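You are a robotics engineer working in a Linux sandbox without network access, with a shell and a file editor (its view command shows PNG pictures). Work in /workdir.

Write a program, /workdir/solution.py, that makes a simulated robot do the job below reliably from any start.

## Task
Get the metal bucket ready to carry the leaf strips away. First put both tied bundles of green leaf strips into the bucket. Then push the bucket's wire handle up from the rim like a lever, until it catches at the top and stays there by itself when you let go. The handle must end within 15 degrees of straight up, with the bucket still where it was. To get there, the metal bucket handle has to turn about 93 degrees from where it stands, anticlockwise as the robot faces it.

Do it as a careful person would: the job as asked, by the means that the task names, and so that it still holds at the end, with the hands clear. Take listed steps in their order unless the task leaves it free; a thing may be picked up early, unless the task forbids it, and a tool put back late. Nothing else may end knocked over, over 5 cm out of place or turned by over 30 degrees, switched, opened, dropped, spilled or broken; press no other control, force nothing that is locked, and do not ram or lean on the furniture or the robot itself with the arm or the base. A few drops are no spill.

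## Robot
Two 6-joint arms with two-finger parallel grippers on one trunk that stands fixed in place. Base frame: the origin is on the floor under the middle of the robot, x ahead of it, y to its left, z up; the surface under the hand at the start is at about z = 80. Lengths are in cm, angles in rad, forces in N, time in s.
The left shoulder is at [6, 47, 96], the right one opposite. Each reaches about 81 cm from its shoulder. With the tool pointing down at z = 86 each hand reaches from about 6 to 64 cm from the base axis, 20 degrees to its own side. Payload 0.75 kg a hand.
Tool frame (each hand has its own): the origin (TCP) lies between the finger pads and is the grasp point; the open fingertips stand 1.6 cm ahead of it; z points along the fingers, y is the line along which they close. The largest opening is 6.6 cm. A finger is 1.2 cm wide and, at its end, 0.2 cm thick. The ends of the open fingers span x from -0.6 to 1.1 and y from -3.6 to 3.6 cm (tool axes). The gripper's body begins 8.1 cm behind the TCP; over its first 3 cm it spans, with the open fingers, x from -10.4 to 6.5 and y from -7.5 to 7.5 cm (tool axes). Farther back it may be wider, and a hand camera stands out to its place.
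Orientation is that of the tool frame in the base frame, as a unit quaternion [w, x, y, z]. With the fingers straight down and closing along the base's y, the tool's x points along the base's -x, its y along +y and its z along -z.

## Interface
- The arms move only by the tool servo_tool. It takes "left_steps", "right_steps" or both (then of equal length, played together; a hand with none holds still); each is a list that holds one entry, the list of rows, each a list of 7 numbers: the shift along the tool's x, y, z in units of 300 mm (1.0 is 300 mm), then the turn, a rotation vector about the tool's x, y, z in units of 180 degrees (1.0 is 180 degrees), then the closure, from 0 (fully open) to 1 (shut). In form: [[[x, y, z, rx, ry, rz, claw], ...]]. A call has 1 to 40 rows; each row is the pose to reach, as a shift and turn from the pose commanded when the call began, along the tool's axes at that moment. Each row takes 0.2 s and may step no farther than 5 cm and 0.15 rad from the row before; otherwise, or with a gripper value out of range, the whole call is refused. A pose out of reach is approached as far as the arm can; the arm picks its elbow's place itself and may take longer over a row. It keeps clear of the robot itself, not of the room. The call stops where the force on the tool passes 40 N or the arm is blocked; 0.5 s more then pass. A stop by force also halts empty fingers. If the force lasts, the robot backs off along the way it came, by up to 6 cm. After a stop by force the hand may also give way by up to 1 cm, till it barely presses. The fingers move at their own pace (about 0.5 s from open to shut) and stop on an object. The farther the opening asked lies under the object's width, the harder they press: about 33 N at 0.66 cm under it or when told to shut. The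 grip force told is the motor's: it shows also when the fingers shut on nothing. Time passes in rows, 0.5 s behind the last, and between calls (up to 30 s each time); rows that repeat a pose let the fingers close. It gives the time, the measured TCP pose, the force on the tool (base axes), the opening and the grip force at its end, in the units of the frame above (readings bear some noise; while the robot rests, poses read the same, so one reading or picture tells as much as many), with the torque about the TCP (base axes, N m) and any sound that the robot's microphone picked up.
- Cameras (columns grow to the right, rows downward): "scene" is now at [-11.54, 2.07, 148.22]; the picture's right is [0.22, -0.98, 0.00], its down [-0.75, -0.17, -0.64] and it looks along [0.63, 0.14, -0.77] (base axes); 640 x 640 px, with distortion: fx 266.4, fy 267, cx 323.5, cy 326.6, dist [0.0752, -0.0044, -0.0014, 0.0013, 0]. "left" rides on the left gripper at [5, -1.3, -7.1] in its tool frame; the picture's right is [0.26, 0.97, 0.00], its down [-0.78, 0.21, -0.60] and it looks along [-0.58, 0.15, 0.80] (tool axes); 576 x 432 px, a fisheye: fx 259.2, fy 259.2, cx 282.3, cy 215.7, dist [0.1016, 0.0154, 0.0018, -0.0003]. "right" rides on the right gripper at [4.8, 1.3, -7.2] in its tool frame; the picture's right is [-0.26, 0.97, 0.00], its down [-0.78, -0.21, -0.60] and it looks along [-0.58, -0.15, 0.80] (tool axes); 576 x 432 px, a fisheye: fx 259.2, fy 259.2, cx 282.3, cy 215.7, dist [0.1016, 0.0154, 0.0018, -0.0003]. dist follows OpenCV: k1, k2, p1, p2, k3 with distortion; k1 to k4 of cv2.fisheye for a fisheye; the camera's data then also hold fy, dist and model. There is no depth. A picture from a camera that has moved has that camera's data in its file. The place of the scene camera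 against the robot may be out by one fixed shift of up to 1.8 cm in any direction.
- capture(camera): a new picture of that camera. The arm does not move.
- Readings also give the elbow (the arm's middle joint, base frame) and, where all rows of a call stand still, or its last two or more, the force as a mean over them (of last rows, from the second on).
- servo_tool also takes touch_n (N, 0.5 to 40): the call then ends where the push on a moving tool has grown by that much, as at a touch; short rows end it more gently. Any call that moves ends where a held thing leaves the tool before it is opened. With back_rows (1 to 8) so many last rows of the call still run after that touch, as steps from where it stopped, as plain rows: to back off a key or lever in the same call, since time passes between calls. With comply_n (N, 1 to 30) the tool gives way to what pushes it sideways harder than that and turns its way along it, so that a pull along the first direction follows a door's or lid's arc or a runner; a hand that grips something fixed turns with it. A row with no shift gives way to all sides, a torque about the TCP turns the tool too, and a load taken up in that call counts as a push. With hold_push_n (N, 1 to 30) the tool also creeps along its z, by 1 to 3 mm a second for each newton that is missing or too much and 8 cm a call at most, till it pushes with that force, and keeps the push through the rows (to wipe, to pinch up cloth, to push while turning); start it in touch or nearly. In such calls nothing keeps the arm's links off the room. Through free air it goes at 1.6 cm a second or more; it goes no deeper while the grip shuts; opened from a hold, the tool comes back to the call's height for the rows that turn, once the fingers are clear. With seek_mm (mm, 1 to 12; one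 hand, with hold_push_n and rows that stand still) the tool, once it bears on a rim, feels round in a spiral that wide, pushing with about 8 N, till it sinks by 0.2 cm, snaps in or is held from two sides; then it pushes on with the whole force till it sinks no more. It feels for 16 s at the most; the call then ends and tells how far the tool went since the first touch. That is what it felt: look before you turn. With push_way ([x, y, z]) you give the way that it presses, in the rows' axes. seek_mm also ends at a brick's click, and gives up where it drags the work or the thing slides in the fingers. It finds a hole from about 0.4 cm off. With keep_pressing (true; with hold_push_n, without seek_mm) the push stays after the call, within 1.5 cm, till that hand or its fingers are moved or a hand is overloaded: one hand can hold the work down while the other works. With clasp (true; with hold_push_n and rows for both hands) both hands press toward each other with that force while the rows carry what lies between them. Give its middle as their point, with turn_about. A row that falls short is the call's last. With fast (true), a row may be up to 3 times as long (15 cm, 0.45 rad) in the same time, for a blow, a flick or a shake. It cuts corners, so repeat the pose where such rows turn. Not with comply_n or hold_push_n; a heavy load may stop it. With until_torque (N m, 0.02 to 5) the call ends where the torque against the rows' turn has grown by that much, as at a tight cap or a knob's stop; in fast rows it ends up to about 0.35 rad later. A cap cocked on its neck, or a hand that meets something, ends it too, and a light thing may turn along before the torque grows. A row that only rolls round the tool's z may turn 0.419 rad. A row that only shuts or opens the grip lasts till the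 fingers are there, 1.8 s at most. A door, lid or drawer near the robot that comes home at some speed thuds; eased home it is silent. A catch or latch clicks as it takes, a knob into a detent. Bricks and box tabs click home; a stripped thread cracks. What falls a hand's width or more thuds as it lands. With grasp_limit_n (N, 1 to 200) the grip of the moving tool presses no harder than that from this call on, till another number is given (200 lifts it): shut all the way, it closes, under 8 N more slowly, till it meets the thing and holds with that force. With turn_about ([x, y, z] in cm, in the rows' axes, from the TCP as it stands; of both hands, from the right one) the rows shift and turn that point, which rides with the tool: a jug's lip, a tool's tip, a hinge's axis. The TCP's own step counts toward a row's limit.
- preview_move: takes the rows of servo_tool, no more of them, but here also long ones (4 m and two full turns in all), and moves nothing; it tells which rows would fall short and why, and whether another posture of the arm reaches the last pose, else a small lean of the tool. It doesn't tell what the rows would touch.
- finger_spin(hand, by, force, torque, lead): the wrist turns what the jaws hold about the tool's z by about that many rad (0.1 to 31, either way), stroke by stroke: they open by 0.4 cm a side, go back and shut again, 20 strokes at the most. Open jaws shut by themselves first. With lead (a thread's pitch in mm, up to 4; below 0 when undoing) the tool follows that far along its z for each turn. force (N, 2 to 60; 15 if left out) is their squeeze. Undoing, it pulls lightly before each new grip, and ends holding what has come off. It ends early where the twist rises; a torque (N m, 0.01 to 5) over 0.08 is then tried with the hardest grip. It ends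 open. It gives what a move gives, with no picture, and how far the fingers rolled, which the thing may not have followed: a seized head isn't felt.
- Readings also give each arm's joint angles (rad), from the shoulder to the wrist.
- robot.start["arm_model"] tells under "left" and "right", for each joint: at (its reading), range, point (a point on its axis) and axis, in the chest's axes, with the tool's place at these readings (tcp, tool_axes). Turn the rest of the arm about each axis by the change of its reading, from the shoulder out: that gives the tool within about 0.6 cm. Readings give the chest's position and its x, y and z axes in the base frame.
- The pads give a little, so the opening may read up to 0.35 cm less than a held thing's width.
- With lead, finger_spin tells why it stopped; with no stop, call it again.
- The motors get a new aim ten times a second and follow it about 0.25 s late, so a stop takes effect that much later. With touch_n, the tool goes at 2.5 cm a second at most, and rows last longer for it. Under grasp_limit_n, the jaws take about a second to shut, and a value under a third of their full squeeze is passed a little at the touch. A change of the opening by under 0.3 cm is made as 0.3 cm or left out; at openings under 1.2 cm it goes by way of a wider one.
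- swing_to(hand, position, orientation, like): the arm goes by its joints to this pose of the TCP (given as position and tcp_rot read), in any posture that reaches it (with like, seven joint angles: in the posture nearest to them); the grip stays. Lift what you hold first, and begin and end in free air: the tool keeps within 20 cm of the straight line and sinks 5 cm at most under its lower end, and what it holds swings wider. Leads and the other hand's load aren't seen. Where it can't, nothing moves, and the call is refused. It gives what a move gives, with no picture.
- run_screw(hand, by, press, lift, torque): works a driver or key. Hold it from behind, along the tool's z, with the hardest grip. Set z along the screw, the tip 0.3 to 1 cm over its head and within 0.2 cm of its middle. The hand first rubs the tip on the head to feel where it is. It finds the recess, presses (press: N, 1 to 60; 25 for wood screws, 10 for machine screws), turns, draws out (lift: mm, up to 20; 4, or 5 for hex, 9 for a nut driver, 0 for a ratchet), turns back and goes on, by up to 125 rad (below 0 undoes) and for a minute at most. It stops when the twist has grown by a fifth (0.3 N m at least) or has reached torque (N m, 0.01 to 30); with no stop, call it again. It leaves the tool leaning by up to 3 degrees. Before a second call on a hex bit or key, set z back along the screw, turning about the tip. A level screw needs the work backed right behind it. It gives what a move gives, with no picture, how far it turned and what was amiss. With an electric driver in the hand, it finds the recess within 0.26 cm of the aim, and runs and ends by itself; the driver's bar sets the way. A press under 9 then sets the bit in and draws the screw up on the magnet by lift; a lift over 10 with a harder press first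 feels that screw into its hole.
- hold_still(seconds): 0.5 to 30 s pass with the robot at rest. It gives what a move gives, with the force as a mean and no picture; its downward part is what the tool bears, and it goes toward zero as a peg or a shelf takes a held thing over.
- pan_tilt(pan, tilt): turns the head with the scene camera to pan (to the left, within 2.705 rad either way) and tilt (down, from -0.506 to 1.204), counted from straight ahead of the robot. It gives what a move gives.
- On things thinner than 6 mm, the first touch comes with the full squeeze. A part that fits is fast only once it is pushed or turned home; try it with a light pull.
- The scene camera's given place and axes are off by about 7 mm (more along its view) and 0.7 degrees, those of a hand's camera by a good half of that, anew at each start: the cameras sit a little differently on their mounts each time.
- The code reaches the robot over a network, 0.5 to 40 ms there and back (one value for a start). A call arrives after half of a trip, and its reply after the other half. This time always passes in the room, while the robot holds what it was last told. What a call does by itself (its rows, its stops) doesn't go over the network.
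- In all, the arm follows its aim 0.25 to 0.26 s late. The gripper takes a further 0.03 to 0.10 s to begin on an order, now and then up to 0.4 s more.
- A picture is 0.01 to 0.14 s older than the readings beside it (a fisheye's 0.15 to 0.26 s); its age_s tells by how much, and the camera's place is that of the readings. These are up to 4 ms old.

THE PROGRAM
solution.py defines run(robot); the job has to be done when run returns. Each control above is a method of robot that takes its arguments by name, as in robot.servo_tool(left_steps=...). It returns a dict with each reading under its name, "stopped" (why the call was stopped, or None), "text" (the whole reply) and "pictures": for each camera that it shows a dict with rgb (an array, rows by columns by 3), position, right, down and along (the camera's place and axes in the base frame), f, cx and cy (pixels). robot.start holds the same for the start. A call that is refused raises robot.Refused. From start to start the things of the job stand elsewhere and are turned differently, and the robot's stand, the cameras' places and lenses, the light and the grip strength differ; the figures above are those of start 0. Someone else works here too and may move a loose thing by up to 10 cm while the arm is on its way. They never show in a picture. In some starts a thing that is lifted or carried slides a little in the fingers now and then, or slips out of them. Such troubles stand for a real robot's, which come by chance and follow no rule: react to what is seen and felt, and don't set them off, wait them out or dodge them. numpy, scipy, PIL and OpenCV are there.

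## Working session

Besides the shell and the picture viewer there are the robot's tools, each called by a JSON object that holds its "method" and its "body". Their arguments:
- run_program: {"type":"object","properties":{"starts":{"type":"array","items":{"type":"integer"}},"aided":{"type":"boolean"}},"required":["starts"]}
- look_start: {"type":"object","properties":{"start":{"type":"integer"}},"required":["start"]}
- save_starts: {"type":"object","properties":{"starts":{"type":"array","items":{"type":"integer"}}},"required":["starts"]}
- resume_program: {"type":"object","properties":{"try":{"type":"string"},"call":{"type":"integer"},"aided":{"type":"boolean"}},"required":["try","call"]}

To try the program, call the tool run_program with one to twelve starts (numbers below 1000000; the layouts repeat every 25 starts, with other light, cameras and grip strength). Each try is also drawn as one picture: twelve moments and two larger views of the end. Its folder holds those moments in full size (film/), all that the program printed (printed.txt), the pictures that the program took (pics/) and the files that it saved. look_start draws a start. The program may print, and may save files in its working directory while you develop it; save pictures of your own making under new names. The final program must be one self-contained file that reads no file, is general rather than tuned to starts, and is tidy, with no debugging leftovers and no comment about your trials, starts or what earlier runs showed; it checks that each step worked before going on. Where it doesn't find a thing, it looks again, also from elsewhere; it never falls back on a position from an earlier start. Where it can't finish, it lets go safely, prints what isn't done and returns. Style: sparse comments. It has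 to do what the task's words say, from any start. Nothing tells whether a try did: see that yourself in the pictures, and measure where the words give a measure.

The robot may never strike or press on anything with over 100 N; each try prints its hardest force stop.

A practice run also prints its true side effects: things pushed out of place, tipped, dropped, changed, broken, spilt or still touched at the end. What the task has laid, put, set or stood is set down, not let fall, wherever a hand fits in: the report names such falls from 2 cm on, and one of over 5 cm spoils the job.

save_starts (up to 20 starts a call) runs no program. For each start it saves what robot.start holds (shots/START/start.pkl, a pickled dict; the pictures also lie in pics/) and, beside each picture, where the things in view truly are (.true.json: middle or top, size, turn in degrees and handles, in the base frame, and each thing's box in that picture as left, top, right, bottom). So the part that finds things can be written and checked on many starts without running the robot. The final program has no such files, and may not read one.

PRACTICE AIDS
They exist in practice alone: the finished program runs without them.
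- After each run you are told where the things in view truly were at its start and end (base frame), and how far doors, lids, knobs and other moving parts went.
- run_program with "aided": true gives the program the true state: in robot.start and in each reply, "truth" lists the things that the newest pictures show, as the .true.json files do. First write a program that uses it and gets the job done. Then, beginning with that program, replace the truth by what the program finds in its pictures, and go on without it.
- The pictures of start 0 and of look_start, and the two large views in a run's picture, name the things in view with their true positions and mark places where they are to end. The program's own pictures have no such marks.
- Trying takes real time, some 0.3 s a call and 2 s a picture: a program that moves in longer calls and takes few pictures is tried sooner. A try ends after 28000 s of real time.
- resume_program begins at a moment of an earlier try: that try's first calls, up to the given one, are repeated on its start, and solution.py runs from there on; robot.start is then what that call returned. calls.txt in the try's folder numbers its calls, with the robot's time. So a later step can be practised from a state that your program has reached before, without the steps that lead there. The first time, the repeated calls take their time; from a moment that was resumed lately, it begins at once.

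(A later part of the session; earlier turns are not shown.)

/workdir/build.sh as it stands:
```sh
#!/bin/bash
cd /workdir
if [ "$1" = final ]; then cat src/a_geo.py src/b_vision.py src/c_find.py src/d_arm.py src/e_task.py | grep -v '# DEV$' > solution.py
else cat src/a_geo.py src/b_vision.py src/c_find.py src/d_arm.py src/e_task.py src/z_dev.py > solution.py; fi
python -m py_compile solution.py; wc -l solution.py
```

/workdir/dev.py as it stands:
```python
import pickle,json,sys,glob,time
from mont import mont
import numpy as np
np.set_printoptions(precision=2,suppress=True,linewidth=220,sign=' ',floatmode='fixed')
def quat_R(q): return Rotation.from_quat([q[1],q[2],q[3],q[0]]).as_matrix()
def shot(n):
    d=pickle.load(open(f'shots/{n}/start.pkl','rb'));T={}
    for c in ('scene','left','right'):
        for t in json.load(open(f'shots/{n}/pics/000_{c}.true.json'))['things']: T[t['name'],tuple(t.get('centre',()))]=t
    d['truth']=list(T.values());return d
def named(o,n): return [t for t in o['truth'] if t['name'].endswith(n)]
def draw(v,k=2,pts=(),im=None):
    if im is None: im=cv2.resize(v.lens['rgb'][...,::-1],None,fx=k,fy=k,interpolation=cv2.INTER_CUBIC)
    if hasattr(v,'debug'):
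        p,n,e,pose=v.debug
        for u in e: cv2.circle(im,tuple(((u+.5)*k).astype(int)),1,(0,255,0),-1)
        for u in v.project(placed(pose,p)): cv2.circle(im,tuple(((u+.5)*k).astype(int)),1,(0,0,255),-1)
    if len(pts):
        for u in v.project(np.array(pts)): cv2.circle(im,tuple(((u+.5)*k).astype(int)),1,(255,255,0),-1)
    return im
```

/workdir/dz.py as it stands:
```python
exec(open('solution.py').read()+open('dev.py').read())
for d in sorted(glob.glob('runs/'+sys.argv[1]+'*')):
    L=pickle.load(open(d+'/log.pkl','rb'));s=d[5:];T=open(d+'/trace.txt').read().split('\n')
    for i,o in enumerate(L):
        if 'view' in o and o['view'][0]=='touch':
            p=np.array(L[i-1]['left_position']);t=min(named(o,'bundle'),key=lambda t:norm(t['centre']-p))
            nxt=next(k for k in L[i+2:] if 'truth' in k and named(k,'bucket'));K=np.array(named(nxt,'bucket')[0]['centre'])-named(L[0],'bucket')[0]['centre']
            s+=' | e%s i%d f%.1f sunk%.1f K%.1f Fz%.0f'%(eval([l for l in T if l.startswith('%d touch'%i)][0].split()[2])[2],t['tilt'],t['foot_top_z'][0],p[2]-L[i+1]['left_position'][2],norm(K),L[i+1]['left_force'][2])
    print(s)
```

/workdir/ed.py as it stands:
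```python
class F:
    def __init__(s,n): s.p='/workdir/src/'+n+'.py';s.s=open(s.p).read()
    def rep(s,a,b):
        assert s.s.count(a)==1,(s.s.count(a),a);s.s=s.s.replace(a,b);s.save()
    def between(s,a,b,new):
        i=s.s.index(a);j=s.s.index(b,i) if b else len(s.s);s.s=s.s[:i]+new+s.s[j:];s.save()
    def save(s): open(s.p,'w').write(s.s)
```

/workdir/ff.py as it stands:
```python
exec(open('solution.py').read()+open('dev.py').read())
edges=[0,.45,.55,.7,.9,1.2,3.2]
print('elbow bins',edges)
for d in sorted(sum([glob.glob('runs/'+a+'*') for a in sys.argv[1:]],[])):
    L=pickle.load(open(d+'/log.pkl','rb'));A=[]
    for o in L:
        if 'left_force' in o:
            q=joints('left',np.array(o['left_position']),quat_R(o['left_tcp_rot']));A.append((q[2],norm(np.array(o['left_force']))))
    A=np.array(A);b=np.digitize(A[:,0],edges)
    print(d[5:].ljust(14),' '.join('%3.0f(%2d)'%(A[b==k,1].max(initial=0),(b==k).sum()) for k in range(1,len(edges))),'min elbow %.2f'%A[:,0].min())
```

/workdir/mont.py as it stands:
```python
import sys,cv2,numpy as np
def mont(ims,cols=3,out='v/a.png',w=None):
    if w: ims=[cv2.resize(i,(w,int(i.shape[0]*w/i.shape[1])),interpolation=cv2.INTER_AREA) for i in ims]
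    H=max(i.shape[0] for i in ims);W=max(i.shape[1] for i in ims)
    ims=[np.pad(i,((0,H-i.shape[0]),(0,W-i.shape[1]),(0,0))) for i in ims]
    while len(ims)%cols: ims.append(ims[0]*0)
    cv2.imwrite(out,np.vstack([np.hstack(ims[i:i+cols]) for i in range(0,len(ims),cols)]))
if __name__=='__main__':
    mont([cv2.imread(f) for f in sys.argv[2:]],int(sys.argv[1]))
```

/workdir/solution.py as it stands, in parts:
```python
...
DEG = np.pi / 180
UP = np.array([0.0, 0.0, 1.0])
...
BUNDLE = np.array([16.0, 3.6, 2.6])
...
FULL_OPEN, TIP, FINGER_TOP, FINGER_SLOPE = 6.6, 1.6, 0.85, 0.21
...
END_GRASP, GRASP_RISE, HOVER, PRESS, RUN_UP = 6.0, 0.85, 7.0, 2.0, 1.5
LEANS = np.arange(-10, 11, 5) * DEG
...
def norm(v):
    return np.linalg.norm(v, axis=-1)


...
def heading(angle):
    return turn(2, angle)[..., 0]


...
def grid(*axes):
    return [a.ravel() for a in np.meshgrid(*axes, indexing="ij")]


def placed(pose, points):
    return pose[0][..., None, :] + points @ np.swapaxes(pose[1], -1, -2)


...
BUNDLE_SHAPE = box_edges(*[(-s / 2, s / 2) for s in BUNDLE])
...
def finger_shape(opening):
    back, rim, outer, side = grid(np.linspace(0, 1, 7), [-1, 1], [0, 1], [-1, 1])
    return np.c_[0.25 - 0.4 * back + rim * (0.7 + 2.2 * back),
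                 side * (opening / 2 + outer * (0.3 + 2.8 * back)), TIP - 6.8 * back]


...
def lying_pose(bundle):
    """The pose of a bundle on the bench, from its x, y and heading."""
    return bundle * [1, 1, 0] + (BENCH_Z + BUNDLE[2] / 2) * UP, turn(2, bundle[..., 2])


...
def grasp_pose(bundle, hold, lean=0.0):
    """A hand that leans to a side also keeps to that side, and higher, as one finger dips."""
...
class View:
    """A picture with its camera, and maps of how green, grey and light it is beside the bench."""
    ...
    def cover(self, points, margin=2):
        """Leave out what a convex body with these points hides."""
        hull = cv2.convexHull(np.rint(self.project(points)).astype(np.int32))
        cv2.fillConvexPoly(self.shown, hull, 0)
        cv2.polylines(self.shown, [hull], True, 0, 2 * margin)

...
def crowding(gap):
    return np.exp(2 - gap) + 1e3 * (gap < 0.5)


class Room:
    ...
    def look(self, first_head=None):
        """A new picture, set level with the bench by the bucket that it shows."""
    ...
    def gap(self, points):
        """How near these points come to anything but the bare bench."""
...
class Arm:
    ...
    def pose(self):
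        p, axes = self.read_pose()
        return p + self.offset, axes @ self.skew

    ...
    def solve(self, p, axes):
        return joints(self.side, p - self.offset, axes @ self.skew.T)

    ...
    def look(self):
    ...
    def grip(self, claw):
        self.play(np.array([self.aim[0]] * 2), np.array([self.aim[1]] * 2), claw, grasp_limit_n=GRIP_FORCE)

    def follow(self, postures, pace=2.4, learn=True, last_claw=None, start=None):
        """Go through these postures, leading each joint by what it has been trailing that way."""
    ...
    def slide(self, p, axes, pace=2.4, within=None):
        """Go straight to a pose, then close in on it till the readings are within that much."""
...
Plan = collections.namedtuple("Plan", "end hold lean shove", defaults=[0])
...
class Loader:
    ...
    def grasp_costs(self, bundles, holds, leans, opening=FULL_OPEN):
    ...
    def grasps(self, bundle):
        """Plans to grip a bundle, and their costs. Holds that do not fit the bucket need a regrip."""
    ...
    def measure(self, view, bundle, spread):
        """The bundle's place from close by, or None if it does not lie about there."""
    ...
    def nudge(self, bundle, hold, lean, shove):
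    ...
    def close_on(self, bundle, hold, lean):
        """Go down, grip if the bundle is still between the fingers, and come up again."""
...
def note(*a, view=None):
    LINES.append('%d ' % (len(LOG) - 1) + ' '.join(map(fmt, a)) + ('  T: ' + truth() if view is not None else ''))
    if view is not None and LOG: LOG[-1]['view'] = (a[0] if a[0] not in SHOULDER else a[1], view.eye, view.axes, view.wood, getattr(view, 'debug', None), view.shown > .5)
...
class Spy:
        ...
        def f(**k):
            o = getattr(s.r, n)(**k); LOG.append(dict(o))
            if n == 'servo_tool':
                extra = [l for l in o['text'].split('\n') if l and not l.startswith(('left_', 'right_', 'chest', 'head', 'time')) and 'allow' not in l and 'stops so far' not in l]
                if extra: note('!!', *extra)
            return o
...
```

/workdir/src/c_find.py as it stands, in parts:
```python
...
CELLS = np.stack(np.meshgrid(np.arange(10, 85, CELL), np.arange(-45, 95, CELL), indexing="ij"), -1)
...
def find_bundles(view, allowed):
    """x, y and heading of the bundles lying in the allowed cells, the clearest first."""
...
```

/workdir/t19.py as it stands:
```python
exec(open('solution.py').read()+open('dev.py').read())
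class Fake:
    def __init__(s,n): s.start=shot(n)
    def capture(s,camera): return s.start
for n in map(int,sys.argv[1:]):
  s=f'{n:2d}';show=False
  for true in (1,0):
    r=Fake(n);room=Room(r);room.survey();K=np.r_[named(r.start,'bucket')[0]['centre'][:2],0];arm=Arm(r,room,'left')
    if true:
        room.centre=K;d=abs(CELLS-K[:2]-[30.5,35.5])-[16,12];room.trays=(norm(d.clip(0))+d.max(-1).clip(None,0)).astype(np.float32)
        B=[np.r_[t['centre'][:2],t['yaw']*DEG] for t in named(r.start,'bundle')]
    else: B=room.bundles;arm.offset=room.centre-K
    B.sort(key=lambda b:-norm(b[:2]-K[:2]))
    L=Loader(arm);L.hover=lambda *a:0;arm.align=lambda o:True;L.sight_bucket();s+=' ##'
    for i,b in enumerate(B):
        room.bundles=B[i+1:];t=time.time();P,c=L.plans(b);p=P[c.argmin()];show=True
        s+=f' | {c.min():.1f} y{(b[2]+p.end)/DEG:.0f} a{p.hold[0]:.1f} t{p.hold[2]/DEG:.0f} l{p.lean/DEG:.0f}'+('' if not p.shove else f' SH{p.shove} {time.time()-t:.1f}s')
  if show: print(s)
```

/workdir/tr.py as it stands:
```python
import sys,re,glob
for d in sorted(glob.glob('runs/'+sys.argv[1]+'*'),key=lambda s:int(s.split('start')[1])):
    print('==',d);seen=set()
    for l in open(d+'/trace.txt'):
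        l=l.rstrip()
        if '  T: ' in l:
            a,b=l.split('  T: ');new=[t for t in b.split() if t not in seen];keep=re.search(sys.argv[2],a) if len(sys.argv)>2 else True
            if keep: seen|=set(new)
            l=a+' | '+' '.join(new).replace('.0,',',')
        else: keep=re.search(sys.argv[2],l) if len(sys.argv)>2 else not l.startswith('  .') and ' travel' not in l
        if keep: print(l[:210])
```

```bash
cd /workdir && python dz.py 014; python tr.py 014_start22 'grasp|shove|measure|!!' | cut -c1-170 | head -16;  python tr.py 014_start14 'grasp|way in|PRINT|hold|!!' | cut -c1-170
```

```text
014_start12 | e-0.14 i2 f80.6 sunk0.9 K0.0 Fz7 | e0.12 i62 f81.1 sunk2.8 K0.0 Fz7 | e-0.29 i62 f80.6 sunk1.5 K0.0 Fz6
014_start14 | e-0.02 i3 f80.7 sunk1.1 K0.0 Fz7 | e-0.65 i76 f80.4 sunk1.9 K0.0 Fz-4 | e1.58 i82 f82.7 sunk3.8 K0.0 Fz-4
014_start22 | e0.1 i61 f81.2 sunk3.3 K0.0 Fz6
014_start3 | e-0.31 i64 f80.8 sunk3.0 K0.0 Fz5 | e0.01 i4 f80.0 sunk0.8 K0.0 Fz8 | e-0.01 i63 f80.8 sunk3.3 K0.0 Fz5
== runs/014_start22
3 grasp 0.26 [30.5,42.0] -75.0 6.0 30.0 0.0 0.0
5 measure [30.53,41.77] [-70.96,-0.14,-0.04] [0.01,0.01] 1.0 | b[31.5,42.6,81.3,104,0,80.0] K[36,-2,93,0,0,80.0] b[47.2,28.5,81.3,-90,0,80.0] H93.0
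7 measure [30.73,41.82] [-70.32,-0.14,-0.07] [0.03,0.01] 0.98 | 
9 measure [30.89,41.96] [-69.91,-0.13,-0.02] [0.04,0.01] 0.89 | 
31 grasp 11.16 [46.0,28.0] 90.0 10.35 0.0 -10.0 5.0
33 measure [47.27,27.59] [-88.67,-0.07,-0.14] [0.02,0.01] 1.0 | b[38.4,-3.8,81.7,59,0,80.4]
41 shove | b[49,28.8,81.2,-90,1,79.9]
46 grasp 1028.06 [47.5,29.0] 90.0 10.35 0.0 -10.0 10.0
47 grasp 1024.53 [47.5,29.0] 90.0 10.35 0.0 -10.0 10.0
48 grasp 1028.07 [47.5,29.0] 90.0 10.35 0.0 -10.0 10.0
49 grasp 1027.32 [47.5,29.0] 90.0 10.35 0.0 -10.0 10.0
50 grasp 1024.53 [47.5,29.0] 90.0 10.35 0.0 -10.0 10.0
51 grasp 1026.41 [47.5,29.0] 90.0 10.35 0.0 -10.0 10.0
52 grasp 1025.7 [47.5,29.0] 90.0 10.35 0.0 -10.0 10.0
53 grasp 1026.41 [47.5,29.0] 90.0 10.35 0.0 -10.0 10.0
== runs/014_start14
3 holds [0.0,0.02,0.37,0.44,0.47,0.0,0.21,0.45,0.63,0.74] [25.94,25.94,3.95,2.81,2.25,26.42,10.56,3.06,1.15,0.48]
3 grasp 2.6 [39.0,30.0] 180.0 0.0 15.0 0.0 0.0
12 hold [0.31,0.81,15.0] [-1.32,1.87,10.94] 3.23 | b[38.8,31.1,88.2,173,1,86.8] K[41,-12,93,0,0,80.0] b[42.9,12.6,81.3,-174,0,80.0] H93.0
12 way in 0.0 [0.0,25.0]
20 grasp 1.1 [38.0,39.0] 22.5 6.6 40.0 0.0 0.0
28 !! stopped in row 7 (left hand): the held thing left the tool; the commanded pose is now the measured one
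28 PRINT Setback: stopped in row 7 (left hand): the held thing left the tool; the commanded pose is now the measured one
30 grasp 1.56 [43.0,11.5] 187.5 6.6 40.0 -5.0 0.0
39 hold [6.59,1.15,40.0] [6.95,1.88,45.88] 3.16 | b[37.6,39.8,81.3,-161,0,80.0] b[43,12.7,87.3,-173,11,85.7]
39 way in 0.85 [2.0,37.5]
41 hold [6.95,1.88,45.88] [6.95,1.89,45.47] 3.16 | b[41.9,13,108.7,-149,49,103.1]
43 hold [6.95,1.89,45.47] [6.95,1.97,45.78] 3.16 | b[42,4.1,117.7,-156,76,110.4]
45 hold [6.95,1.97,45.78] [6.93,2.04,45.98] 3.16 | b[42,-10.7,118.5,169,101,110.3]
48 hold [6.93,2.04,45.98] [7.44,2.16,42.86] 3.16 | b[42,-9.8,108.1,-156,86,99.9]
50 hold [7.44,2.16,42.86] [8.09,2.24,42.04] 3.16 | b[44.9,-13.7,97.5,-143,82,89.2]
52 hold [8.09,2.24,42.04] [8.38,2.27,42.1] 3.16 | b[45,-13.8,89.2,-129,76,80.9]
58 grasp 1.1 [37.5,38.5] 22.5 6.6 40.0 0.0 0.0
67 hold [6.67,0.95,40.0] [7.18,1.77,47.79] 3.18 | b[37.5,39.3,87.7,-160,2,86.2]
67 way in 0.7 [1.0,32.5]
69 hold [7.18,1.77,47.79] [7.12,1.94,48.9] 3.16 | b[37.8,25.9,104.5,-170,34,99.0]
71 hold [7.12,1.94,48.9] [7.12,1.91,49.44] 3.16 | b[38.2,14.8,114,-160,64,106.2]
73 hold [7.12,1.91,49.44] [7.19,1.81,49.63] 3.16 | b[39,1.9,118.7,-131,86,110.7] b[42.2,-14.8,81.7,-151,0,80.4]
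75 hold [7.19,1.81,49.63] [7.24,1.83,49.87] 3.16 | b[39.6,-12.4,118.3,-100,105,110.2]
78 hold [7.24,1.83,49.87] [7.15,1.87,48.66] 3.16 | b[39,-11.8,108.6,-123,93,100.4]
80 hold [7.15,1.87,48.66] [7.63,1.85,48.57] 3.16 | b[40.7,-14.8,97.8,-148,85,89.5]
82 hold [7.63,1.85,48.57] [7.69,1.83,49.82] 3.16 | b[41.6,-15.8,91.2,-158,82,82.9]
110 PRINT Done: both bundles are in the bucket and its handle stands upright.
```

```bash
cd /workdir && python tr.py 014_start22 '^  \. (3[2-9]|4[0-3]) |align' | cut -c1-150; python tr.py 014_start14 '^2[0-9] measure|^  \. 2[1-8] ' | cut -c1-150; python - <<'E'
exec(open('/workdir/solution.py').read()+open('/workdir/dev.py').read())
ims=[]
for r,i in (('014_start22',33),('014_start22',41),('014_start22',44),('014_start14',26)):
    L=pickle.load(open(f'/workdir/runs/{r}/log.pkl','rb'));o=L[i]
    v=View(o['pictures']['left'],(0,0))
    if 'view' in o:
        tag,v.eye,v.axes,w,dbg,sh=o['view']
        if dbg: v.debug=dbg
    ims.append(draw(v,1))
print(L[27]['left_width'],L[28]['left_width'])
mont(ims,2,w=480)
E
```

```text
== runs/014_start22
3 left align [0.31,-1.08,0.19] [-0.19,-1.88,-0.13] 0.81 | b[31.5,42.6,81.3,104,0,80.0] K[36,-2,93,0,0,80.0] b[47.2,28.5,81.3,-90,0,80.0] H93.0
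  . 32 t61.2 l goal [45.3,38.4,89.6] err [0.13,0.26,0.33] q [0.4,-0.5,0.1,-0.1,-0.2,0.3] lead [-1.7,-0.1] F [1.2,0.3,5.2]
  . 35 t65.6 l goal [46.4,37.9,87.1] err [-0.26,0.16,-0.17] q [0.1,-0.2,0.7,0.2,-0.3,-0.1] lead [-1.7,0.3] F [-7.7,2.5,2.9]
  . 36 t67.1 l goal [46.4,37.9,82.6] err [0.63,-0.07,1.34] q [0.1,-1.5,-0.6,0.1,0.4,-0.3] lead [-1.7,0.4] F [-0.1,0.5,21.4]
  . 37 t68.7 l goal [46.4,36.4,82.6] err [0.87,0.5,1.35] q [0.7,-1.5,-0.5,1.0,-0.1,-0.8] lead [-1.7,0.4] F [-8.6,7.0,17.7]
  . 38 t69.8 l goal [46.4,36.4,82.6] err [0.83,0.3,1.32] q [0.5,-1.5,-0.5,0.6,-0.1,-0.7] lead [-1.7,1.2] F [-8.0,10.7,23.6]
  . 39 t72.3 l goal [46.5,31.4,82.6] err [0.72,0.15,1.36] q [0.5,-1.5,-0.4,0.2,0.1,0.3] lead [-1.7,1.2] F [-10.6,11.2,22.0]
  . 40 t73.9 l goal [46.5,32.9,82.6] err [0.81,-1.3,1.3] q [-1.1,-0.9,-1.3,-0.6,-0.3,-0.7] lead [-1.7,1.2] F [3.8,-8.4,21.5]
  . 42 t76.1 l goal [47.3,31.6,90.9] err [-0.48,-0.41,-0.34] q [-0.6,0.1,0.5,-0.3,0.0,-0.3] lead [-1.7,1.2] F [-0.9,0.7,-8.4]
== runs/014_start14
  . 21 t43.8 l goal [44.1,41.5,89.1] err [0.16,0.0,-0.19] q [-0.2,0.5,-0.5,0.3,0.1,-0.3] lead [-1.1,0.7] F [-15.2,0.2,1.8]
22 measure [38.08,38.84] [19.59,0.39,-1.03] [-0.38,-0.01] 0.97 | b[37.2,39.8,81.3,-162,0,80.0] K[41,-12,93,0,0,80.0] b[42.9,12.6,81.3,-174,0,80.0] H93
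  . 23 t45.9 l goal [44.3,41.1,85.6] err [0.19,0.06,0.04] q [0.0,-0.1,-0.2,0.1,-0.3,0.0] lead [-1.1,0.3] F [3.4,1.2,5.7]
24 measure [38.1,38.9] [19.52,0.06,-0.22] [-0.07,-0.04] 1.0 | 
  . 25 t47.7 l goal [44.3,41.1,82.2] err [0.02,-0.07,0.13] q [-0.2,-0.3,0.1,0.2,-0.1,-0.0] lead [-1.1,0.4] F [3.5,1.2,4.7]
26 measure [38.11,38.9] [19.77,0.04,-0.24] [-0.13,-0.05] 0.95 | 
3.18 0.0
```

View /workdir/v/a.png

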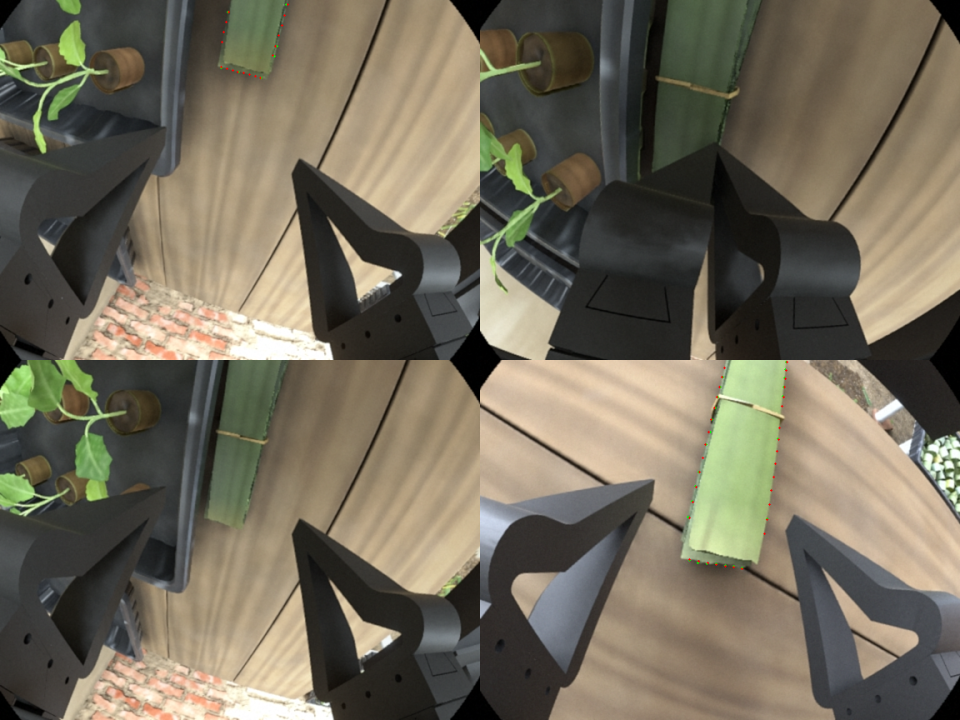

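```bash
cd /workdir && python - <<'E'
from ed import F
a=F('a_geo');e=F('e_task')
a.rep("END_GRASP, GRASP_RISE, HOVER, PRESS, RUN_UP = 6.0, 0.85, 7.0, 2.0, 1.5","END_GRASP, GRASP_RISE, HOVER, PRESS, DRAG = 6.0, 0.85, 7.0, 2.0, 6.0")
e.rep('"end hold lean shove", defaults=[0])','"end hold lean shift", defaults=[None])')
e.rep("grid([END_GRASP, END_GRASP + 0.6], GRASP_RISE, np.arange(20, 41, 5) * DEG)","grid([END_GRASP, END_GRASP + 0.3], GRASP_RISE, np.arange(20, 41, 5) * DEG)")
e.rep("costs += 0.8 * (holds","costs += 1.5 * (holds")
e.between("    def plans(","    def measure(",'''    def plans(self, bundle):
        """The grasps and, for a bundle that is hemmed in, the drags that free it."""
        plans, costs = self.grasps(bundle)
        hemmed_in = costs.min() > 4
        ends, tilts, leans = grid([0, np.pi], np.arange(-15, 31, 15) * DEG, LEANS)
        holds = np.stack(np.broadcast_arrays(0, BUNDLE[2] / 2 + TIP - 0.3, tilts), -1)
        for shift in DRAG * heading(np.arange(0, 360, 45) * DEG):
            after, cost = bundle + shift, np.full(len(holds), np.inf)
            if hemmed_in and after[0] > self.room.centre[0] - 5:
                cost = (sum(self.grasp_costs(b + np.outer(ends, UP), holds, leans, 0.0) for b in (bundle, after))
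                        + 2 + abs(tilts - 10 * DEG) + self.grasps(after)[1].min()
                        + crowding(self.room.gap(placed(lying_pose(after), BUNDLE_SHAPE))))
            plans += [Plan(*way, shift) for way in zip(ends, holds, leans)]
            costs = np.r_[costs, cost]
        return plans, costs

''')
e.rep("end, hold, lean, shove = plans[choice]","end, hold, lean, shift = plans[choice]")
e.rep("lean / DEG, shove)","lean / DEG, 0 if shift is None else shift)")
e.rep('''            if shove:
                self.nudge(bundle + end * UP, hold, lean, shove)
''','''            if shift is not None:
                self.drag(bundle + end * UP, hold, lean, shift)
''')
e.between("    def nudge(","    def close_on(",'''    def drag(self, bundle, hold, lean, shift):
        """Press the shut fingertips lightly on a bundle and draw it aside."""
        arm = self.arm
        p, axes = grasp_pose(bundle, hold, lean)
        arm.grip(1.0)
        try:
            arm.slide(p + UP, axes, pace=1.5, within=0.4)
            for low in p - np.outer(np.linspace(0.4, 2.0, 5), UP):
                arm.follow(arm.solve(low, axes), learn=False)
                if arm.pose()[0][2] > low[2] + 0.6:
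                    arm.follow(arm.solve(low + shift, axes), pace=0.7, learn=False, start=arm.solve(low, axes))
                    break
            note("shove", view=arm.look())  # DEV
        finally:
            arm.slide(arm.pose()[0] + HOVER * UP, axes, pace=1.5)
        arm.grip(0.0)

''')
E
./build.sh; sed -i 's/SH{p.shove}/SH{fmt(p.shift[:2].round(1))}/; s/if not p.shove/if p.shift is None/' t19.py; (python t19.py 1 2 3 > v/o1.txt &  python t19.py 14 22; wait; cat v/o1.txt)
python - <<'E'
exec(open('/workdir/solution.py').read()+open('/workdir/dev.py').read())
# why did find_again miss at call 44?
L=pickle.load(open('/workdir/runs/014_start22/log.pkl','rb'));o=L[44];w=L[33]['view'][3]
v=View(o['pictures']['left'],w);rd=L[43];f=placed((np.array(rd['left_position']),quat_R(rd['left_tcp_rot'])),finger_shape(6.6));v.cover(f[0::2]);v.cover(f[1::2])
src=open('/workdir/src/c_find.py').read().replace('0.53','0.3');exec(src)
print(find_bundles(v,norm(CELLS-[47,28])<14),v.info)
E
```

```text
1233 solution.py
14 ## | 2.6 y174 a0.0 t15 l0 | 1.4 y-174 a6.3 t40 l-5 ## | 2.6 y180 a0.0 t15 l0 | 1.3 y188 a6.3 t40 l-5
22 ## | 0.3 y284 a6.0 t35 l0 | 6.1 y90 a0.0 t0 l-10 SH[-6.0,0.0] 1.9s ## | 0.3 y-75 a6.0 t35 l0 | 5.7 y-90 a0.0 t0 l10 SH[-6.0,0.0] 2.1s
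 1 ## | 1.7 y161 a6.0 t20 l5 | 4.4 y10 a3.0 t0 l-5 ## | 1.9 y165 a6.0 t20 l10 | 4.1 y7 a3.0 t15 l5
 2 ## | 1.2 y-150 a6.0 t20 l-5 | 4.0 y6 a3.0 t15 l-5 ## | 1.3 y210 a6.0 t20 l0 | 4.1 y7 a6.0 t20 l10
 3 ## | 0.3 y105 a6.0 t35 l0 | 5.0 y82 a0.0 t-15 l-10 SH[-6.0,0.0] 2.0s ## | 0.3 y105 a6.0 t35 l0 | 5.4 y82 a0.0 t-15 l-10 SH[-6.0,0.0] 1.8s
[] []
```

{"method": "run_program", "body": {"starts": [22,3,1,4], "aided": true}}

```text
start 22: the program ran to its end; ended at 179 s after 97 calls; force stops 1, the hardest at 50 N; side effects: none; picture: runs/015_start22/film.png
truly, at the start (base frame, cm): fresh strip bundle middle [31.5, 42.6, 81.3], turned 104.0 degrees; metal bucket middle [36.0, -2.0, 93.0], turned 0.0 degrees; fresh strip bundle middle [47.2, 28.5, 81.3], turned -90.0 degrees; metal bucket handle middle [36.0, -11.3, 103.5], turned to 93.0 degrees (shut 93.0, open -93.0); leaf trimming middle [54.0, -48.5, 80.2], turned 25.0 degrees; part of a fresh leaf strip middle [52.2, -32.3, 80.4], turned to -3.8 degrees (shut 0.0, open 45.0); cabbage seedling middle [58.8, 37.8, 86.5], turned 0.0 degrees; part of a fresh leaf strip middle [52.1, -30.9, 80.2], turned to -3.8 degrees (shut 0.0, open 45.0)
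truly, at the end (base frame, cm): fresh strip bundle middle [36.5, -3.3, 81.7], turned 61.0 degrees; metal bucket middle [36.0, -1.7, 93.0], turned 0.0 degrees; fresh strip bundle middle [34.6, -5.0, 84.8], turned 163.0 degrees; metal bucket handle middle [36.0, -2.4, 113.3], turned to 4.4 degrees (shut 93.0, open -93.0); leaf trimming middle [54.0, -48.5, 80.2], turned 25.0 degrees; part of a fresh leaf strip middle [52.2, -32.3, 80.4], turned to -3.8 degrees (shut 0.0, open 45.0); cabbage seedling middle [58.8, 37.8, 86.5], turned 0.0 degrees
truly, parts that move: metal bucket handle turns from 93 (shut) to -93 (open) degrees: 93 at the start, 4.4 to 93 on the way, 4.4 at the end; part of a fresh leaf strip turns from 0 (shut) to 45 (open) degrees: -3.8 at the start, -3.8 to -3.8 on the way, -3.8 at the end; part of a fresh leaf strip turns from 0 (shut) to 45 (open) degrees: -3.8 at the start, -3.8 to -3.8 on the way, -3.8 at the end; left bench drawer slides from 0 (shut) to 320 (open) mm: 0 at the start, 0 to 0 on the way, 0 at the end; part of a fresh leaf strip turns from 0 (shut) to 45 (open) degrees: 3.8 at the start, 3.8 to 3.8 on the way, 3.8 at the end; part of a fresh leaf strip turns from 0 (shut) to 45 (open) degrees: 3.7 at the start, 3.7 to 3.7 on the way, 3.7 at the end; part of a fresh leaf strip turns from 0 (shut) to 45 (open) degrees: 3.2 at the start, 3.2 to 3.2 on the way, 3.2 at the end; part of a fresh leaf strip turns from 0 (shut) to 45 (open) degrees: -0 at the start, -0 to -0 on the way, -0 at the end
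Setback: stopped in row 1 (left hand): the force on the tool passed its limit at 50 N (the readings are from after the stop); the commanded pose is now the measured one
Done: both bundles are in the bucket and its handle stands upright.

start 3: the program ran to its end; ended at 178 s after 100 calls; force stops 0; side effects: none; picture: runs/015_start3/film.png
truly, at the start (base frame, cm): fresh strip bundle middle [34.6, 33.5, 81.3], turned 105.0 degrees; metal bucket middle [36.0, -2.0, 93.0], turned 0.0 degrees; fresh strip bundle middle [46.0, 27.8, 81.3], turned -98.0 degrees; metal bucket handle middle [36.0, -11.3, 103.5], turned to 93.0 degrees (shut 93.0, open -93.0); leaf trimming middle [54.0, -48.5, 80.2], turned 25.0 degrees; part of a fresh leaf strip middle [52.2, -32.3, 80.4], turned to -3.8 degrees (shut 0.0, open 45.0); part of a fresh leaf strip middle [52.1, -30.9, 80.2], turned to -3.8 degrees (shut 0.0, open 45.0)
truly, at the end (base frame, cm): fresh strip bundle middle [37.6, -3.4, 81.7], turned -110.0 degrees; metal bucket middle [36.1, -1.9, 93.0], turned 0.0 degrees; fresh strip bundle middle [37.1, -4.9, 84.3], turned -178.0 degrees; metal bucket handle middle [36.1, -0.8, 113.2], turned to -6.9 degrees (shut 93.0, open -93.0); leaf trimming middle [54.0, -48.5, 80.2], turned 25.0 degrees; part of a fresh leaf strip middle [52.2, -32.3, 80.4], turned to -3.8 degrees (shut 0.0, open 45.0)
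truly, parts that move: metal bucket handle turns from 93 (shut) to -93 (open) degrees: 93 at the start, -6.9 to 93 on the way, -6.9 at the end; part of a fresh leaf strip turns from 0 (shut) to 45 (open) degrees: -3.8 at the start, -3.8 to -3.8 on the way, -3.8 at the end; part of a fresh leaf strip turns from 0 (shut) to 45 (open) degrees: -3.8 at the start, -3.8 to -3.8 on the way, -3.8 at the end; left bench drawer slides from 0 (shut) to 320 (open) mm: 0 at the start, 0 to 0 on the way, 0 at the end; part of a fresh leaf strip turns from 0 (shut) to 45 (open) degrees: 3.8 at the start, 3.8 to 3.8 on the way, 3.8 at the end; part of a fresh leaf strip turns from 0 (shut) to 45 (open) degrees: 3.7 at the start, 3.7 to 3.7 on the way, 3.7 at the end; part of a fresh leaf strip turns from 0 (shut) to 45 (open) degrees: -0 at the start, -0 to -0 on the way, -0 at the end; part of a fresh leaf strip turns from 0 (shut) to 45 (open) degrees: 0 at the start, 0 to 0 on the way, 0 at the end
Done: both bundles are in the bucket and its handle stands upright.

start 1: the program ran to its end; ended at 204 s after 112 calls; force stops 0; side effects: none; picture: runs/015_start1/film.png
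truly, at the start (base frame, cm): fresh strip bundle middle [37.0, 41.7, 81.3], turned 161.0 degrees; metal bucket middle [36.0, -2.0, 93.0], turned 0.0 degrees; fresh strip bundle middle [44.1, 16.6, 81.3], turned -170.0 degrees; metal bucket handle middle [36.0, -11.3, 103.5], turned to 93.0 degrees (shut 93.0, open -93.0); leaf trimming middle [54.0, -48.5, 80.2], turned 25.0 degrees; part of a fresh leaf strip middle [52.2, -32.3, 80.4], turned to -3.8 degrees (shut 0.0, open 45.0); cabbage seedling middle [58.8, 37.8, 86.5], turned 0.0 degrees
truly, at the end (base frame, cm): fresh strip bundle middle [39.8, -2.0, 81.7], turned -89.0 degrees; metal bucket middle [36.1, -1.8, 93.0], turned 1.0 degrees; fresh strip bundle middle [33.7, -5.6, 83.4], turned -34.0 degrees; metal bucket handle middle [36.1, -1.5, 113.3], turned to -1.6 degrees (shut 93.0, open -93.0); leaf trimming middle [54.0, -48.5, 80.2], turned 25.0 degrees; part of a fresh leaf strip middle [52.2, -32.3, 80.4], turned to -3.8 degrees (shut 0.0, open 45.0); cabbage seedling middle [58.8, 37.8, 86.5], turned 0.0 degrees
truly, parts that move: metal bucket handle turns from 93 (shut) to -93 (open) degrees: 93 at the start, -1.6 to 93 on the way, -1.6 at the end; part of a fresh leaf strip turns from 0 (shut) to 45 (open) degrees: -3.8 at the start, -3.8 to -3.8 on the way, -3.8 at the end; left bench drawer slides from 0 (shut) to 320 (open) mm: 0 at the start, 0 to 0 on the way, 0 at the end; part of a fresh leaf strip turns from 0 (shut) to 45 (open) degrees: 3.8 at the start, 3.8 to 3.8 on the way, 3.8 at the end; part of a fresh leaf strip turns from 0 (shut) to 45 (open) degrees: 3.7 at the start, 3.7 to 3.7 on the way, 3.7 at the end; part of a fresh leaf strip turns from 0 (shut) to 45 (open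) degrees: 3.2 at the start, 3.2 to 3.2 on the way, 3.2 at the end; part of a fresh leaf strip turns from 0 (shut) to 45 (open) degrees: -0 at the start, -0 to -0 on the way, -0 at the end; part of a fresh leaf strip turns from 0 (shut) to 45 (open) degrees: 2.5 at the start, 2.5 to 2.5 on the way, 2.5 at the end
Done: both bundles are in the bucket and its handle stands upright.

start 4: the program ran to its end; ended at 157 s after 84 calls; force stops 5, the hardest at 40 N; side effects: fresh strip bundle was let fall 4 cm into its place; picture: runs/015_start4/film.png
truly, at the start (base frame, cm): fresh strip bundle middle [44.3, 35.5, 81.3], turned 28.0 degrees; metal bucket middle [41.0, -7.0, 93.0], turned 0.0 degrees; fresh strip bundle middle [44.3, 19.7, 81.3], turned 170.0 degrees; metal bucket handle middle [41.0, -16.3, 103.5], turned to 93.0 degrees (shut 93.0, open -93.0)
truly, at the end (base frame, cm): fresh strip bundle middle [43.2, -7.7, 81.7], turned 71.0 degrees; metal bucket middle [41.0, -7.0, 93.0], turned 0.0 degrees; fresh strip bundle middle [39.3, -8.7, 83.9], turned -2.0 degrees; metal bucket handle middle [41.0, -7.4, 113.3], turned to 2.6 degrees (shut 93.0, open -93.0)
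truly, parts that move: metal bucket handle turns from 93 (shut) to -93 (open) degrees: 93 at the start, 2.6 to 93 on the way, 2.6 at the end; left bench drawer slides from 0 (shut) to 320 (open) mm: 0 at the start, 0 to 0 on the way, 0 at the end; part of a fresh leaf strip turns from 0 (shut) to 45 (open) degrees: 0 at the start, 0 to 0 on the way, 0 at the end; part of a fresh leaf strip turns from 0 (shut) to 45 (open) degrees: 0 at the start, 0 to 0 on the way, 0 at the end; part of a fresh leaf strip turns from 0 (shut) to 45 (open) degrees: 0 at the start, 0 to 0 on the way, 0 at the end; part of a fresh leaf strip turns from 0 (shut) to 45 (open) degrees: -0 at the start, -0 to -0 on the way, -0 at the end; part of a fresh leaf strip turns from 0 (shut) to 45 (open) degrees: -3.2 at the start, -3.2 to -3.2 on the way, -3.2 at the end; part of a fresh leaf strip turns from 0 (shut) to 45 (open) degrees: -0 at the start, -0 to -0 on the way, -0 at the end
Setback: stopped in row 7 (left hand): the force on the tool passed its limit at 40 N (the readings are from after the stop); the commanded pose is now the measured one
Setback: stopped in row 3 (left hand): the force on the tool passed its limit at 40 N (the readings are from after the stop); the commanded pose is now the measured one
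Setback: stopped in row 3 (left hand): the force on the tool passed its limit at 40 N (the readings are from after the stop); the commanded pose is now the measured one
Setback: stopped in row 6 (left hand): the force on the tool passed its limit at 40 N (the readings are from after the stop); the commanded pose is now the measured one
Setback: stopped in row 3 (left hand): the force on the tool passed its limit at 40 N (the readings are from after the stop); the commanded pose is now the measured one
Done: both bundles are in the bucket and its handle stands upright.
```

```bash
cd /workdir && python dz.py 015; python ff.py 015; python tr.py 015 'grasp|shove' | cut -c1-150; grep -n -B4 -A3 '!! stopped' runs/015_start22/trace.txt | cut -c1-200 | grep -v PRINT;  python tr.py 015_start4 '^  \. ([0-5]?[0-9]) |!!|touch|way in' | cut -c1-150 | sed 's/lead.*F/F/' | tail -42
```

```text
015_start1 | e-0.09 i44 f80.8 sunk4.2 K0.0 Fz1 | e0.23 i11 f80.4 sunk1.1 K0.0 Fz4 | e-0.32 i52 f81.0 sunk4.0 K0.0 Fz1
015_start22 | e-0.18 i59 f81.0 sunk3.4 K0.0 Fz4 | e-0.02 i101 f80.8 sunk3.6 K0.0 Fz1
015_start3 | e0.01 i60 f81.4 sunk2.5 K0.0 Fz6 | e0.03 i58 f81.5 sunk3.4 K0.0 Fz6
015_start4 | e-0.66 i64 f80.4 sunk1.9 K0.0 Fz5 | e1.51 i63 f82.7 sunk2.2 K0.0 Fz3
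elbow bins [0, 0.45, 0.55, 0.7, 0.9, 1.2, 3.2]
015_start1       0( 0)   0( 0)  31( 4)  31( 9)  27(11)  22(46) min elbow 0.65
015_start22      0( 0)   0( 0)  27( 4)  27( 5)  24( 5)  25(45) min elbow 0.67
015_start3       0( 0)   0( 0)  28( 3)  32( 8)  21( 7)  18(42) min elbow 0.64
015_start4       0( 0)  22( 1)  39(12)  37( 6)  25( 1)  24(31) min elbow 0.54
== runs/015_start1
3 grasp 1.98 [37.5,41.5] 165.0 6.0 20.0 5.0 0.0
34 grasp 4.11 [44.0,16.5] 7.5 3.0 15.0 5.0 0.0
36 grasp 5.27 [43.62,16.64] 12.72 3.0 15.0 10.0 0.0
54 grasp 0.55 [39.0,52.5] 217.5 6.0 30.0 0.0 0.0
== runs/015_start3
3 grasp 0.26 [34.0,35.0] 105.0 6.0 30.0 0.0 0.0
9 grasp 0.26 [34.5,41.5] 105.0 6.0 30.0 0.0 0.0
39 grasp 5.28 [45.5,29.0] 82.5 0.0 -15.0 -10.0 [-6.0,0.0,0.0]
47 shove | K[36,-2,93,0,0,80.0] b[40.5,27.7,81.2,-99,0,79.9] H93.0
50 grasp 0.78 [40.0,30.0] 82.5 6.0 30.0 -5.0 0.0
== runs/015_start4
3 grasp 0.59 [46.0,37.0] 210.0 6.0 35.0 0.0 0.0
33 grasp 0.51 [46.0,21.0] 172.5 6.0 35.0 0.0 0.0
== runs/015_start22
3 grasp 0.26 [30.5,42.0] -75.0 6.0 30.0 0.0 0.0
31 grasp 5.59 [46.0,28.0] 90.0 0.0 -15.0 -10.0 [-6.0,0.0,0.0]
39 shove | K[36,-2,93,0,0,80.0] b[45.4,28.5,81.8,-86,90,80.0] H93.0
42 grasp 2.39 [44.5,28.5] 97.5 6.0 35.0 -10.0 0.0
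44 grasp 4.14 [46.85,26.77] 96.43 0.0 15.0 -10.0 [-6.0,0.0,0.0]
46 grasp 2.54 [45.14,27.81] 96.08 6.0 35.0 -10.0 0.0
65-50 measure [46.89,27.01] [96.28,0.15,0.03] [-0.13,-0.09] 0.9  T: K[36.0,-2.0,93.0,0.0,0.0,80.0] b[45.4,28.5,81.8,-86.0,90.0,80.0] H93.0
66-  . 51 t97.5 l goal [45.6,32.9,82.6] err [0.14,-0.03,0.66] q [0.1,-0.9,0.0,0.1,0.3,-0.7] lead [-1.4,0.3] F [-4.3,3.2,17.8]
67-  . 52 t98.6 l goal [45.6,32.9,82.6] err [0.15,0.02,0.67] q [0.3,-0.9,0.3,-0.9,0.3,0.1] lead [-1.4,1.0] F [-8.3,5.4,22.5]
68-53 measure [47.34,27.53] [96.72,0.02,0.0] [-0.05,-0.04] 0.83  T: K[36.0,-2.0,93.0,0.0,0.0,80.0] b[45.4,28.5,81.8,-86.0,90.0,80.0] H93.0
69:54 !! stopped in row 1 (left hand): the force on the tool passed its limit at 50 N (the readings are from after the stop); the commanded pose is now the measured one
70-  . 55 t101.5 l goal [45.6,32.9,89.6] err [-0.21,0.01,-0.01] q [-0.1,-0.3,0.3,0.4,-0.1,-0.8] lead [-1.4,1.0] F [-1.1,0.9,-10.3]
72-56 hold [5.54,1.94,35.0] [5.82,1.9,31.0] 2.24  T: K[36.0,-2.0,93.0,0.0,0.0,80.0] b[44.8,28.4,88.5,-85.0,102.0,86.3] H93.0
== runs/015_start4
  . 2 t6.5 l goal [39.4,0.1,117.0] err [-0.07,0.13,-0.63] q [-0.2,0.1,0.6,0.6,0.5,-0.1] F [-16.5,24.6,-16.9]
  . 4 t15.8 l goal [40.8,34.0,89.1] err [-0.01,-0.1,0.26] q [-0.0,-0.5,0.1,-0.2,-0.1,-0.2] F [1.3,-4.2,6.8]
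  . 6 t17.7 l goal [40.6,33.9,85.6] err [0.03,0.0,0.04] q [-0.0,0.0,-0.1,-0.1,0.2,0.0] F [1.5,-3.6,8.3]
  . 8 t19.5 l goal [40.2,33.7,82.1] err [0.14,0.33,0.06] q [0.6,-0.1,0.1,0.1,-0.0,0.0] F [3.0,-2.1,6.3]
  . 11 t22.8 l goal [40.3,34.0,89.1] err [0.0,-0.05,-0.08] q [-0.2,0.2,0.0,0.5,0.0,-0.3] F [-0.1,1.9,-11.9]
12 way in 1.35 [1.0,27.5]
  . 13 t27.2 l goal [41.3,27.0,112.8] err [-0.01,-0.08,-0.26] q [-0.3,0.4,-0.1,0.4,0.4,-0.1] F [-7.7,10.0,-10.5]
  . 15 t30.0 l goal [42.3,13.8,122.7] err [0.03,-0.19,-0.18] q [-0.1,0.3,-0.1,0.1,-0.1,0.2] F [-10.6,14.2,-15.6]
  . 17 t32.7 l goal [42.9,-4.8,124.1] err [0.17,0.01,-0.32] q [0.0,0.4,-0.4,0.4,0.6,0.1] F [-15.8,23.8,-16.5]
  . 20 t35.7 l goal [43.5,-5.6,114.3] err [0.04,0.11,-0.15] q [0.0,-0.1,0.3,0.2,0.0,0.1] F [-17.8,26.6,-14.0]
  . 22 t38.3 l goal [45.1,-8.1,104.2] err [0.12,0.07,-0.13] q [0.1,0.0,0.2,0.2,-0.2,-0.0] F [-20.6,30.4,-11.4]
  . 24 t40.6 l goal [45.4,-8.5,95.8] err [0.17,0.05,0.13] q [0.1,-0.0,-0.1,0.0,-0.1,0.1] F [-13.0,18.0,-2.1]
  . 26 t42.5 l goal [44.9,-7.8,94.1] err [0.07,0.04,-0.66] q [0.1,0.5,0.1,0.1,-0.2,-0.1] F [6.8,-9.1,-1.0]
27 touch [0.07,0.04,-0.66] | b[44.9,-7,88.3,78,64,80.4] K[41,-7,93,0,0,80.0] b[44.3,19.7,81.3,170,0,80.0] H93.0
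  . 28 t45.3 l goal [43.7,-5.9,90.6] err [0.0,-0.1,1.01] q [-0.1,-0.7,-0.5,0.2,0.5,-0.3] F [7.4,-10.8,4.8]
29 !! stopped in row 7 (left hand): the force on the tool passed its limit at 40 N (the readings are from after the stop); the commanded pose is now t
30 !! stopped in row 3 (left hand): the force on the tool passed its limit at 40 N (the readings are from after the stop); the commanded pose is now t
31 !! stopped in row 3 (left hand): the force on the tool passed its limit at 40 N (the readings are from after the stop); the commanded pose is now t
  . 32 t58.4 l goal [31.0,49.2,116.1] err [-0.03,-0.31,0.04] q [0.6,-1.0,0.8,-1.7,-1.4,1.1] F [-4.4,-0.5,-4.7]
  . 34 t66.9 l goal [40.1,21.8,89.2] err [0.34,-0.55,0.21] q [-0.1,0.3,-0.6,0.9,-0.8,-1.7] F [-8.4,11.9,2.2]
  . 36 t68.8 l goal [39.4,21.4,85.6] err [0.16,-0.2,0.08] q [-0.0,0.2,-0.4,0.3,-0.1,-1.4] F [2.4,-2.6,6.7]
  . 38 t70.7 l goal [39.1,21.6,82.1] err [0.16,0.01,0.05] q [0.3,-0.1,0.0,0.5,-0.5,-0.6] F [2.6,-2.8,6.3]
  . 41 t74.6 l goal [39.2,21.6,89.1] err [-0.07,-0.11,-0.19] q [-0.2,0.4,-0.1,0.1,0.1,-0.9] F [1.5,0.1,-11.0]
42 way in 1.48 [1.0,27.5]
  . 43 t79.3 l goal [36.3,14.4,116.6] err [-0.33,0.19,-0.32] q [-0.1,-0.6,1.1,-0.3,-0.3,0.5] F [-6.6,12.9,-8.9]
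  . 45 t82.4 l goal [36.0,0.9,133.2] err [-0.17,-0.07,-0.12] q [-0.1,-0.1,0.1,-0.3,0.2,0.3] F [-6.7,18.2,-15.0]
  . 47 t87.0 l goal [42.9,-4.7,124.1] err [-0.96,-0.58,0.28] q [-1.0,-0.2,0.1,-0.2,-0.4,0.5] F [-6.7,9.9,-5.7]
  . 50 t90.0 l goal [43.4,-5.6,114.4] err [-0.17,-0.25,-0.35] q [0.1,0.5,-0.3,-1.4,0.2,0.5] F [-18.9,26.9,-16.9]
  . 52 t92.6 l goal [45.1,-8.1,104.3] err [0.15,-0.04,-0.03] q [0.2,0.6,-1.1,-0.4,0.6,1.2] F [-18.4,28.2,-8.5]
  . 54 t95.1 l goal [45.4,-8.5,96.0] err [0.04,0.01,0.16] q [0.0,0.6,-1.6,-0.0,1.4,-0.4] F [-4.6,8.8,1.3]
  . 56 t96.8 l goal [44.9,-7.7,94.2] err [-0.29,-0.49,1.51] q [-0.3,-0.8,-0.8,-0.6,-0.0,-0.1] F [11.6,-20.1,6.9]
57 touch [-0.29,-0.49,1.51] | b[41.4,-7.3,82.3,70,27,80.4] b[41.3,-9.7,90.6,-8,63,82.7]
  . 58 t98.6 l goal [44.4,-7.1,92.8] err [-0.15,-0.23,0.63] q [-0.2,-0.5,0.1,-0.0,-0.3,0.6] F [12.7,-20.9,3.1]
59 !! stopped in row 6 (left hand): the force on the tool passed its limit at 40 N (the readings are from after the stop); the commanded pose is now t
60 !! stopped in row 3 (left hand): the force on the tool passed its limit at 40 N (the readings are from after the stop); the commanded pose is now t
```

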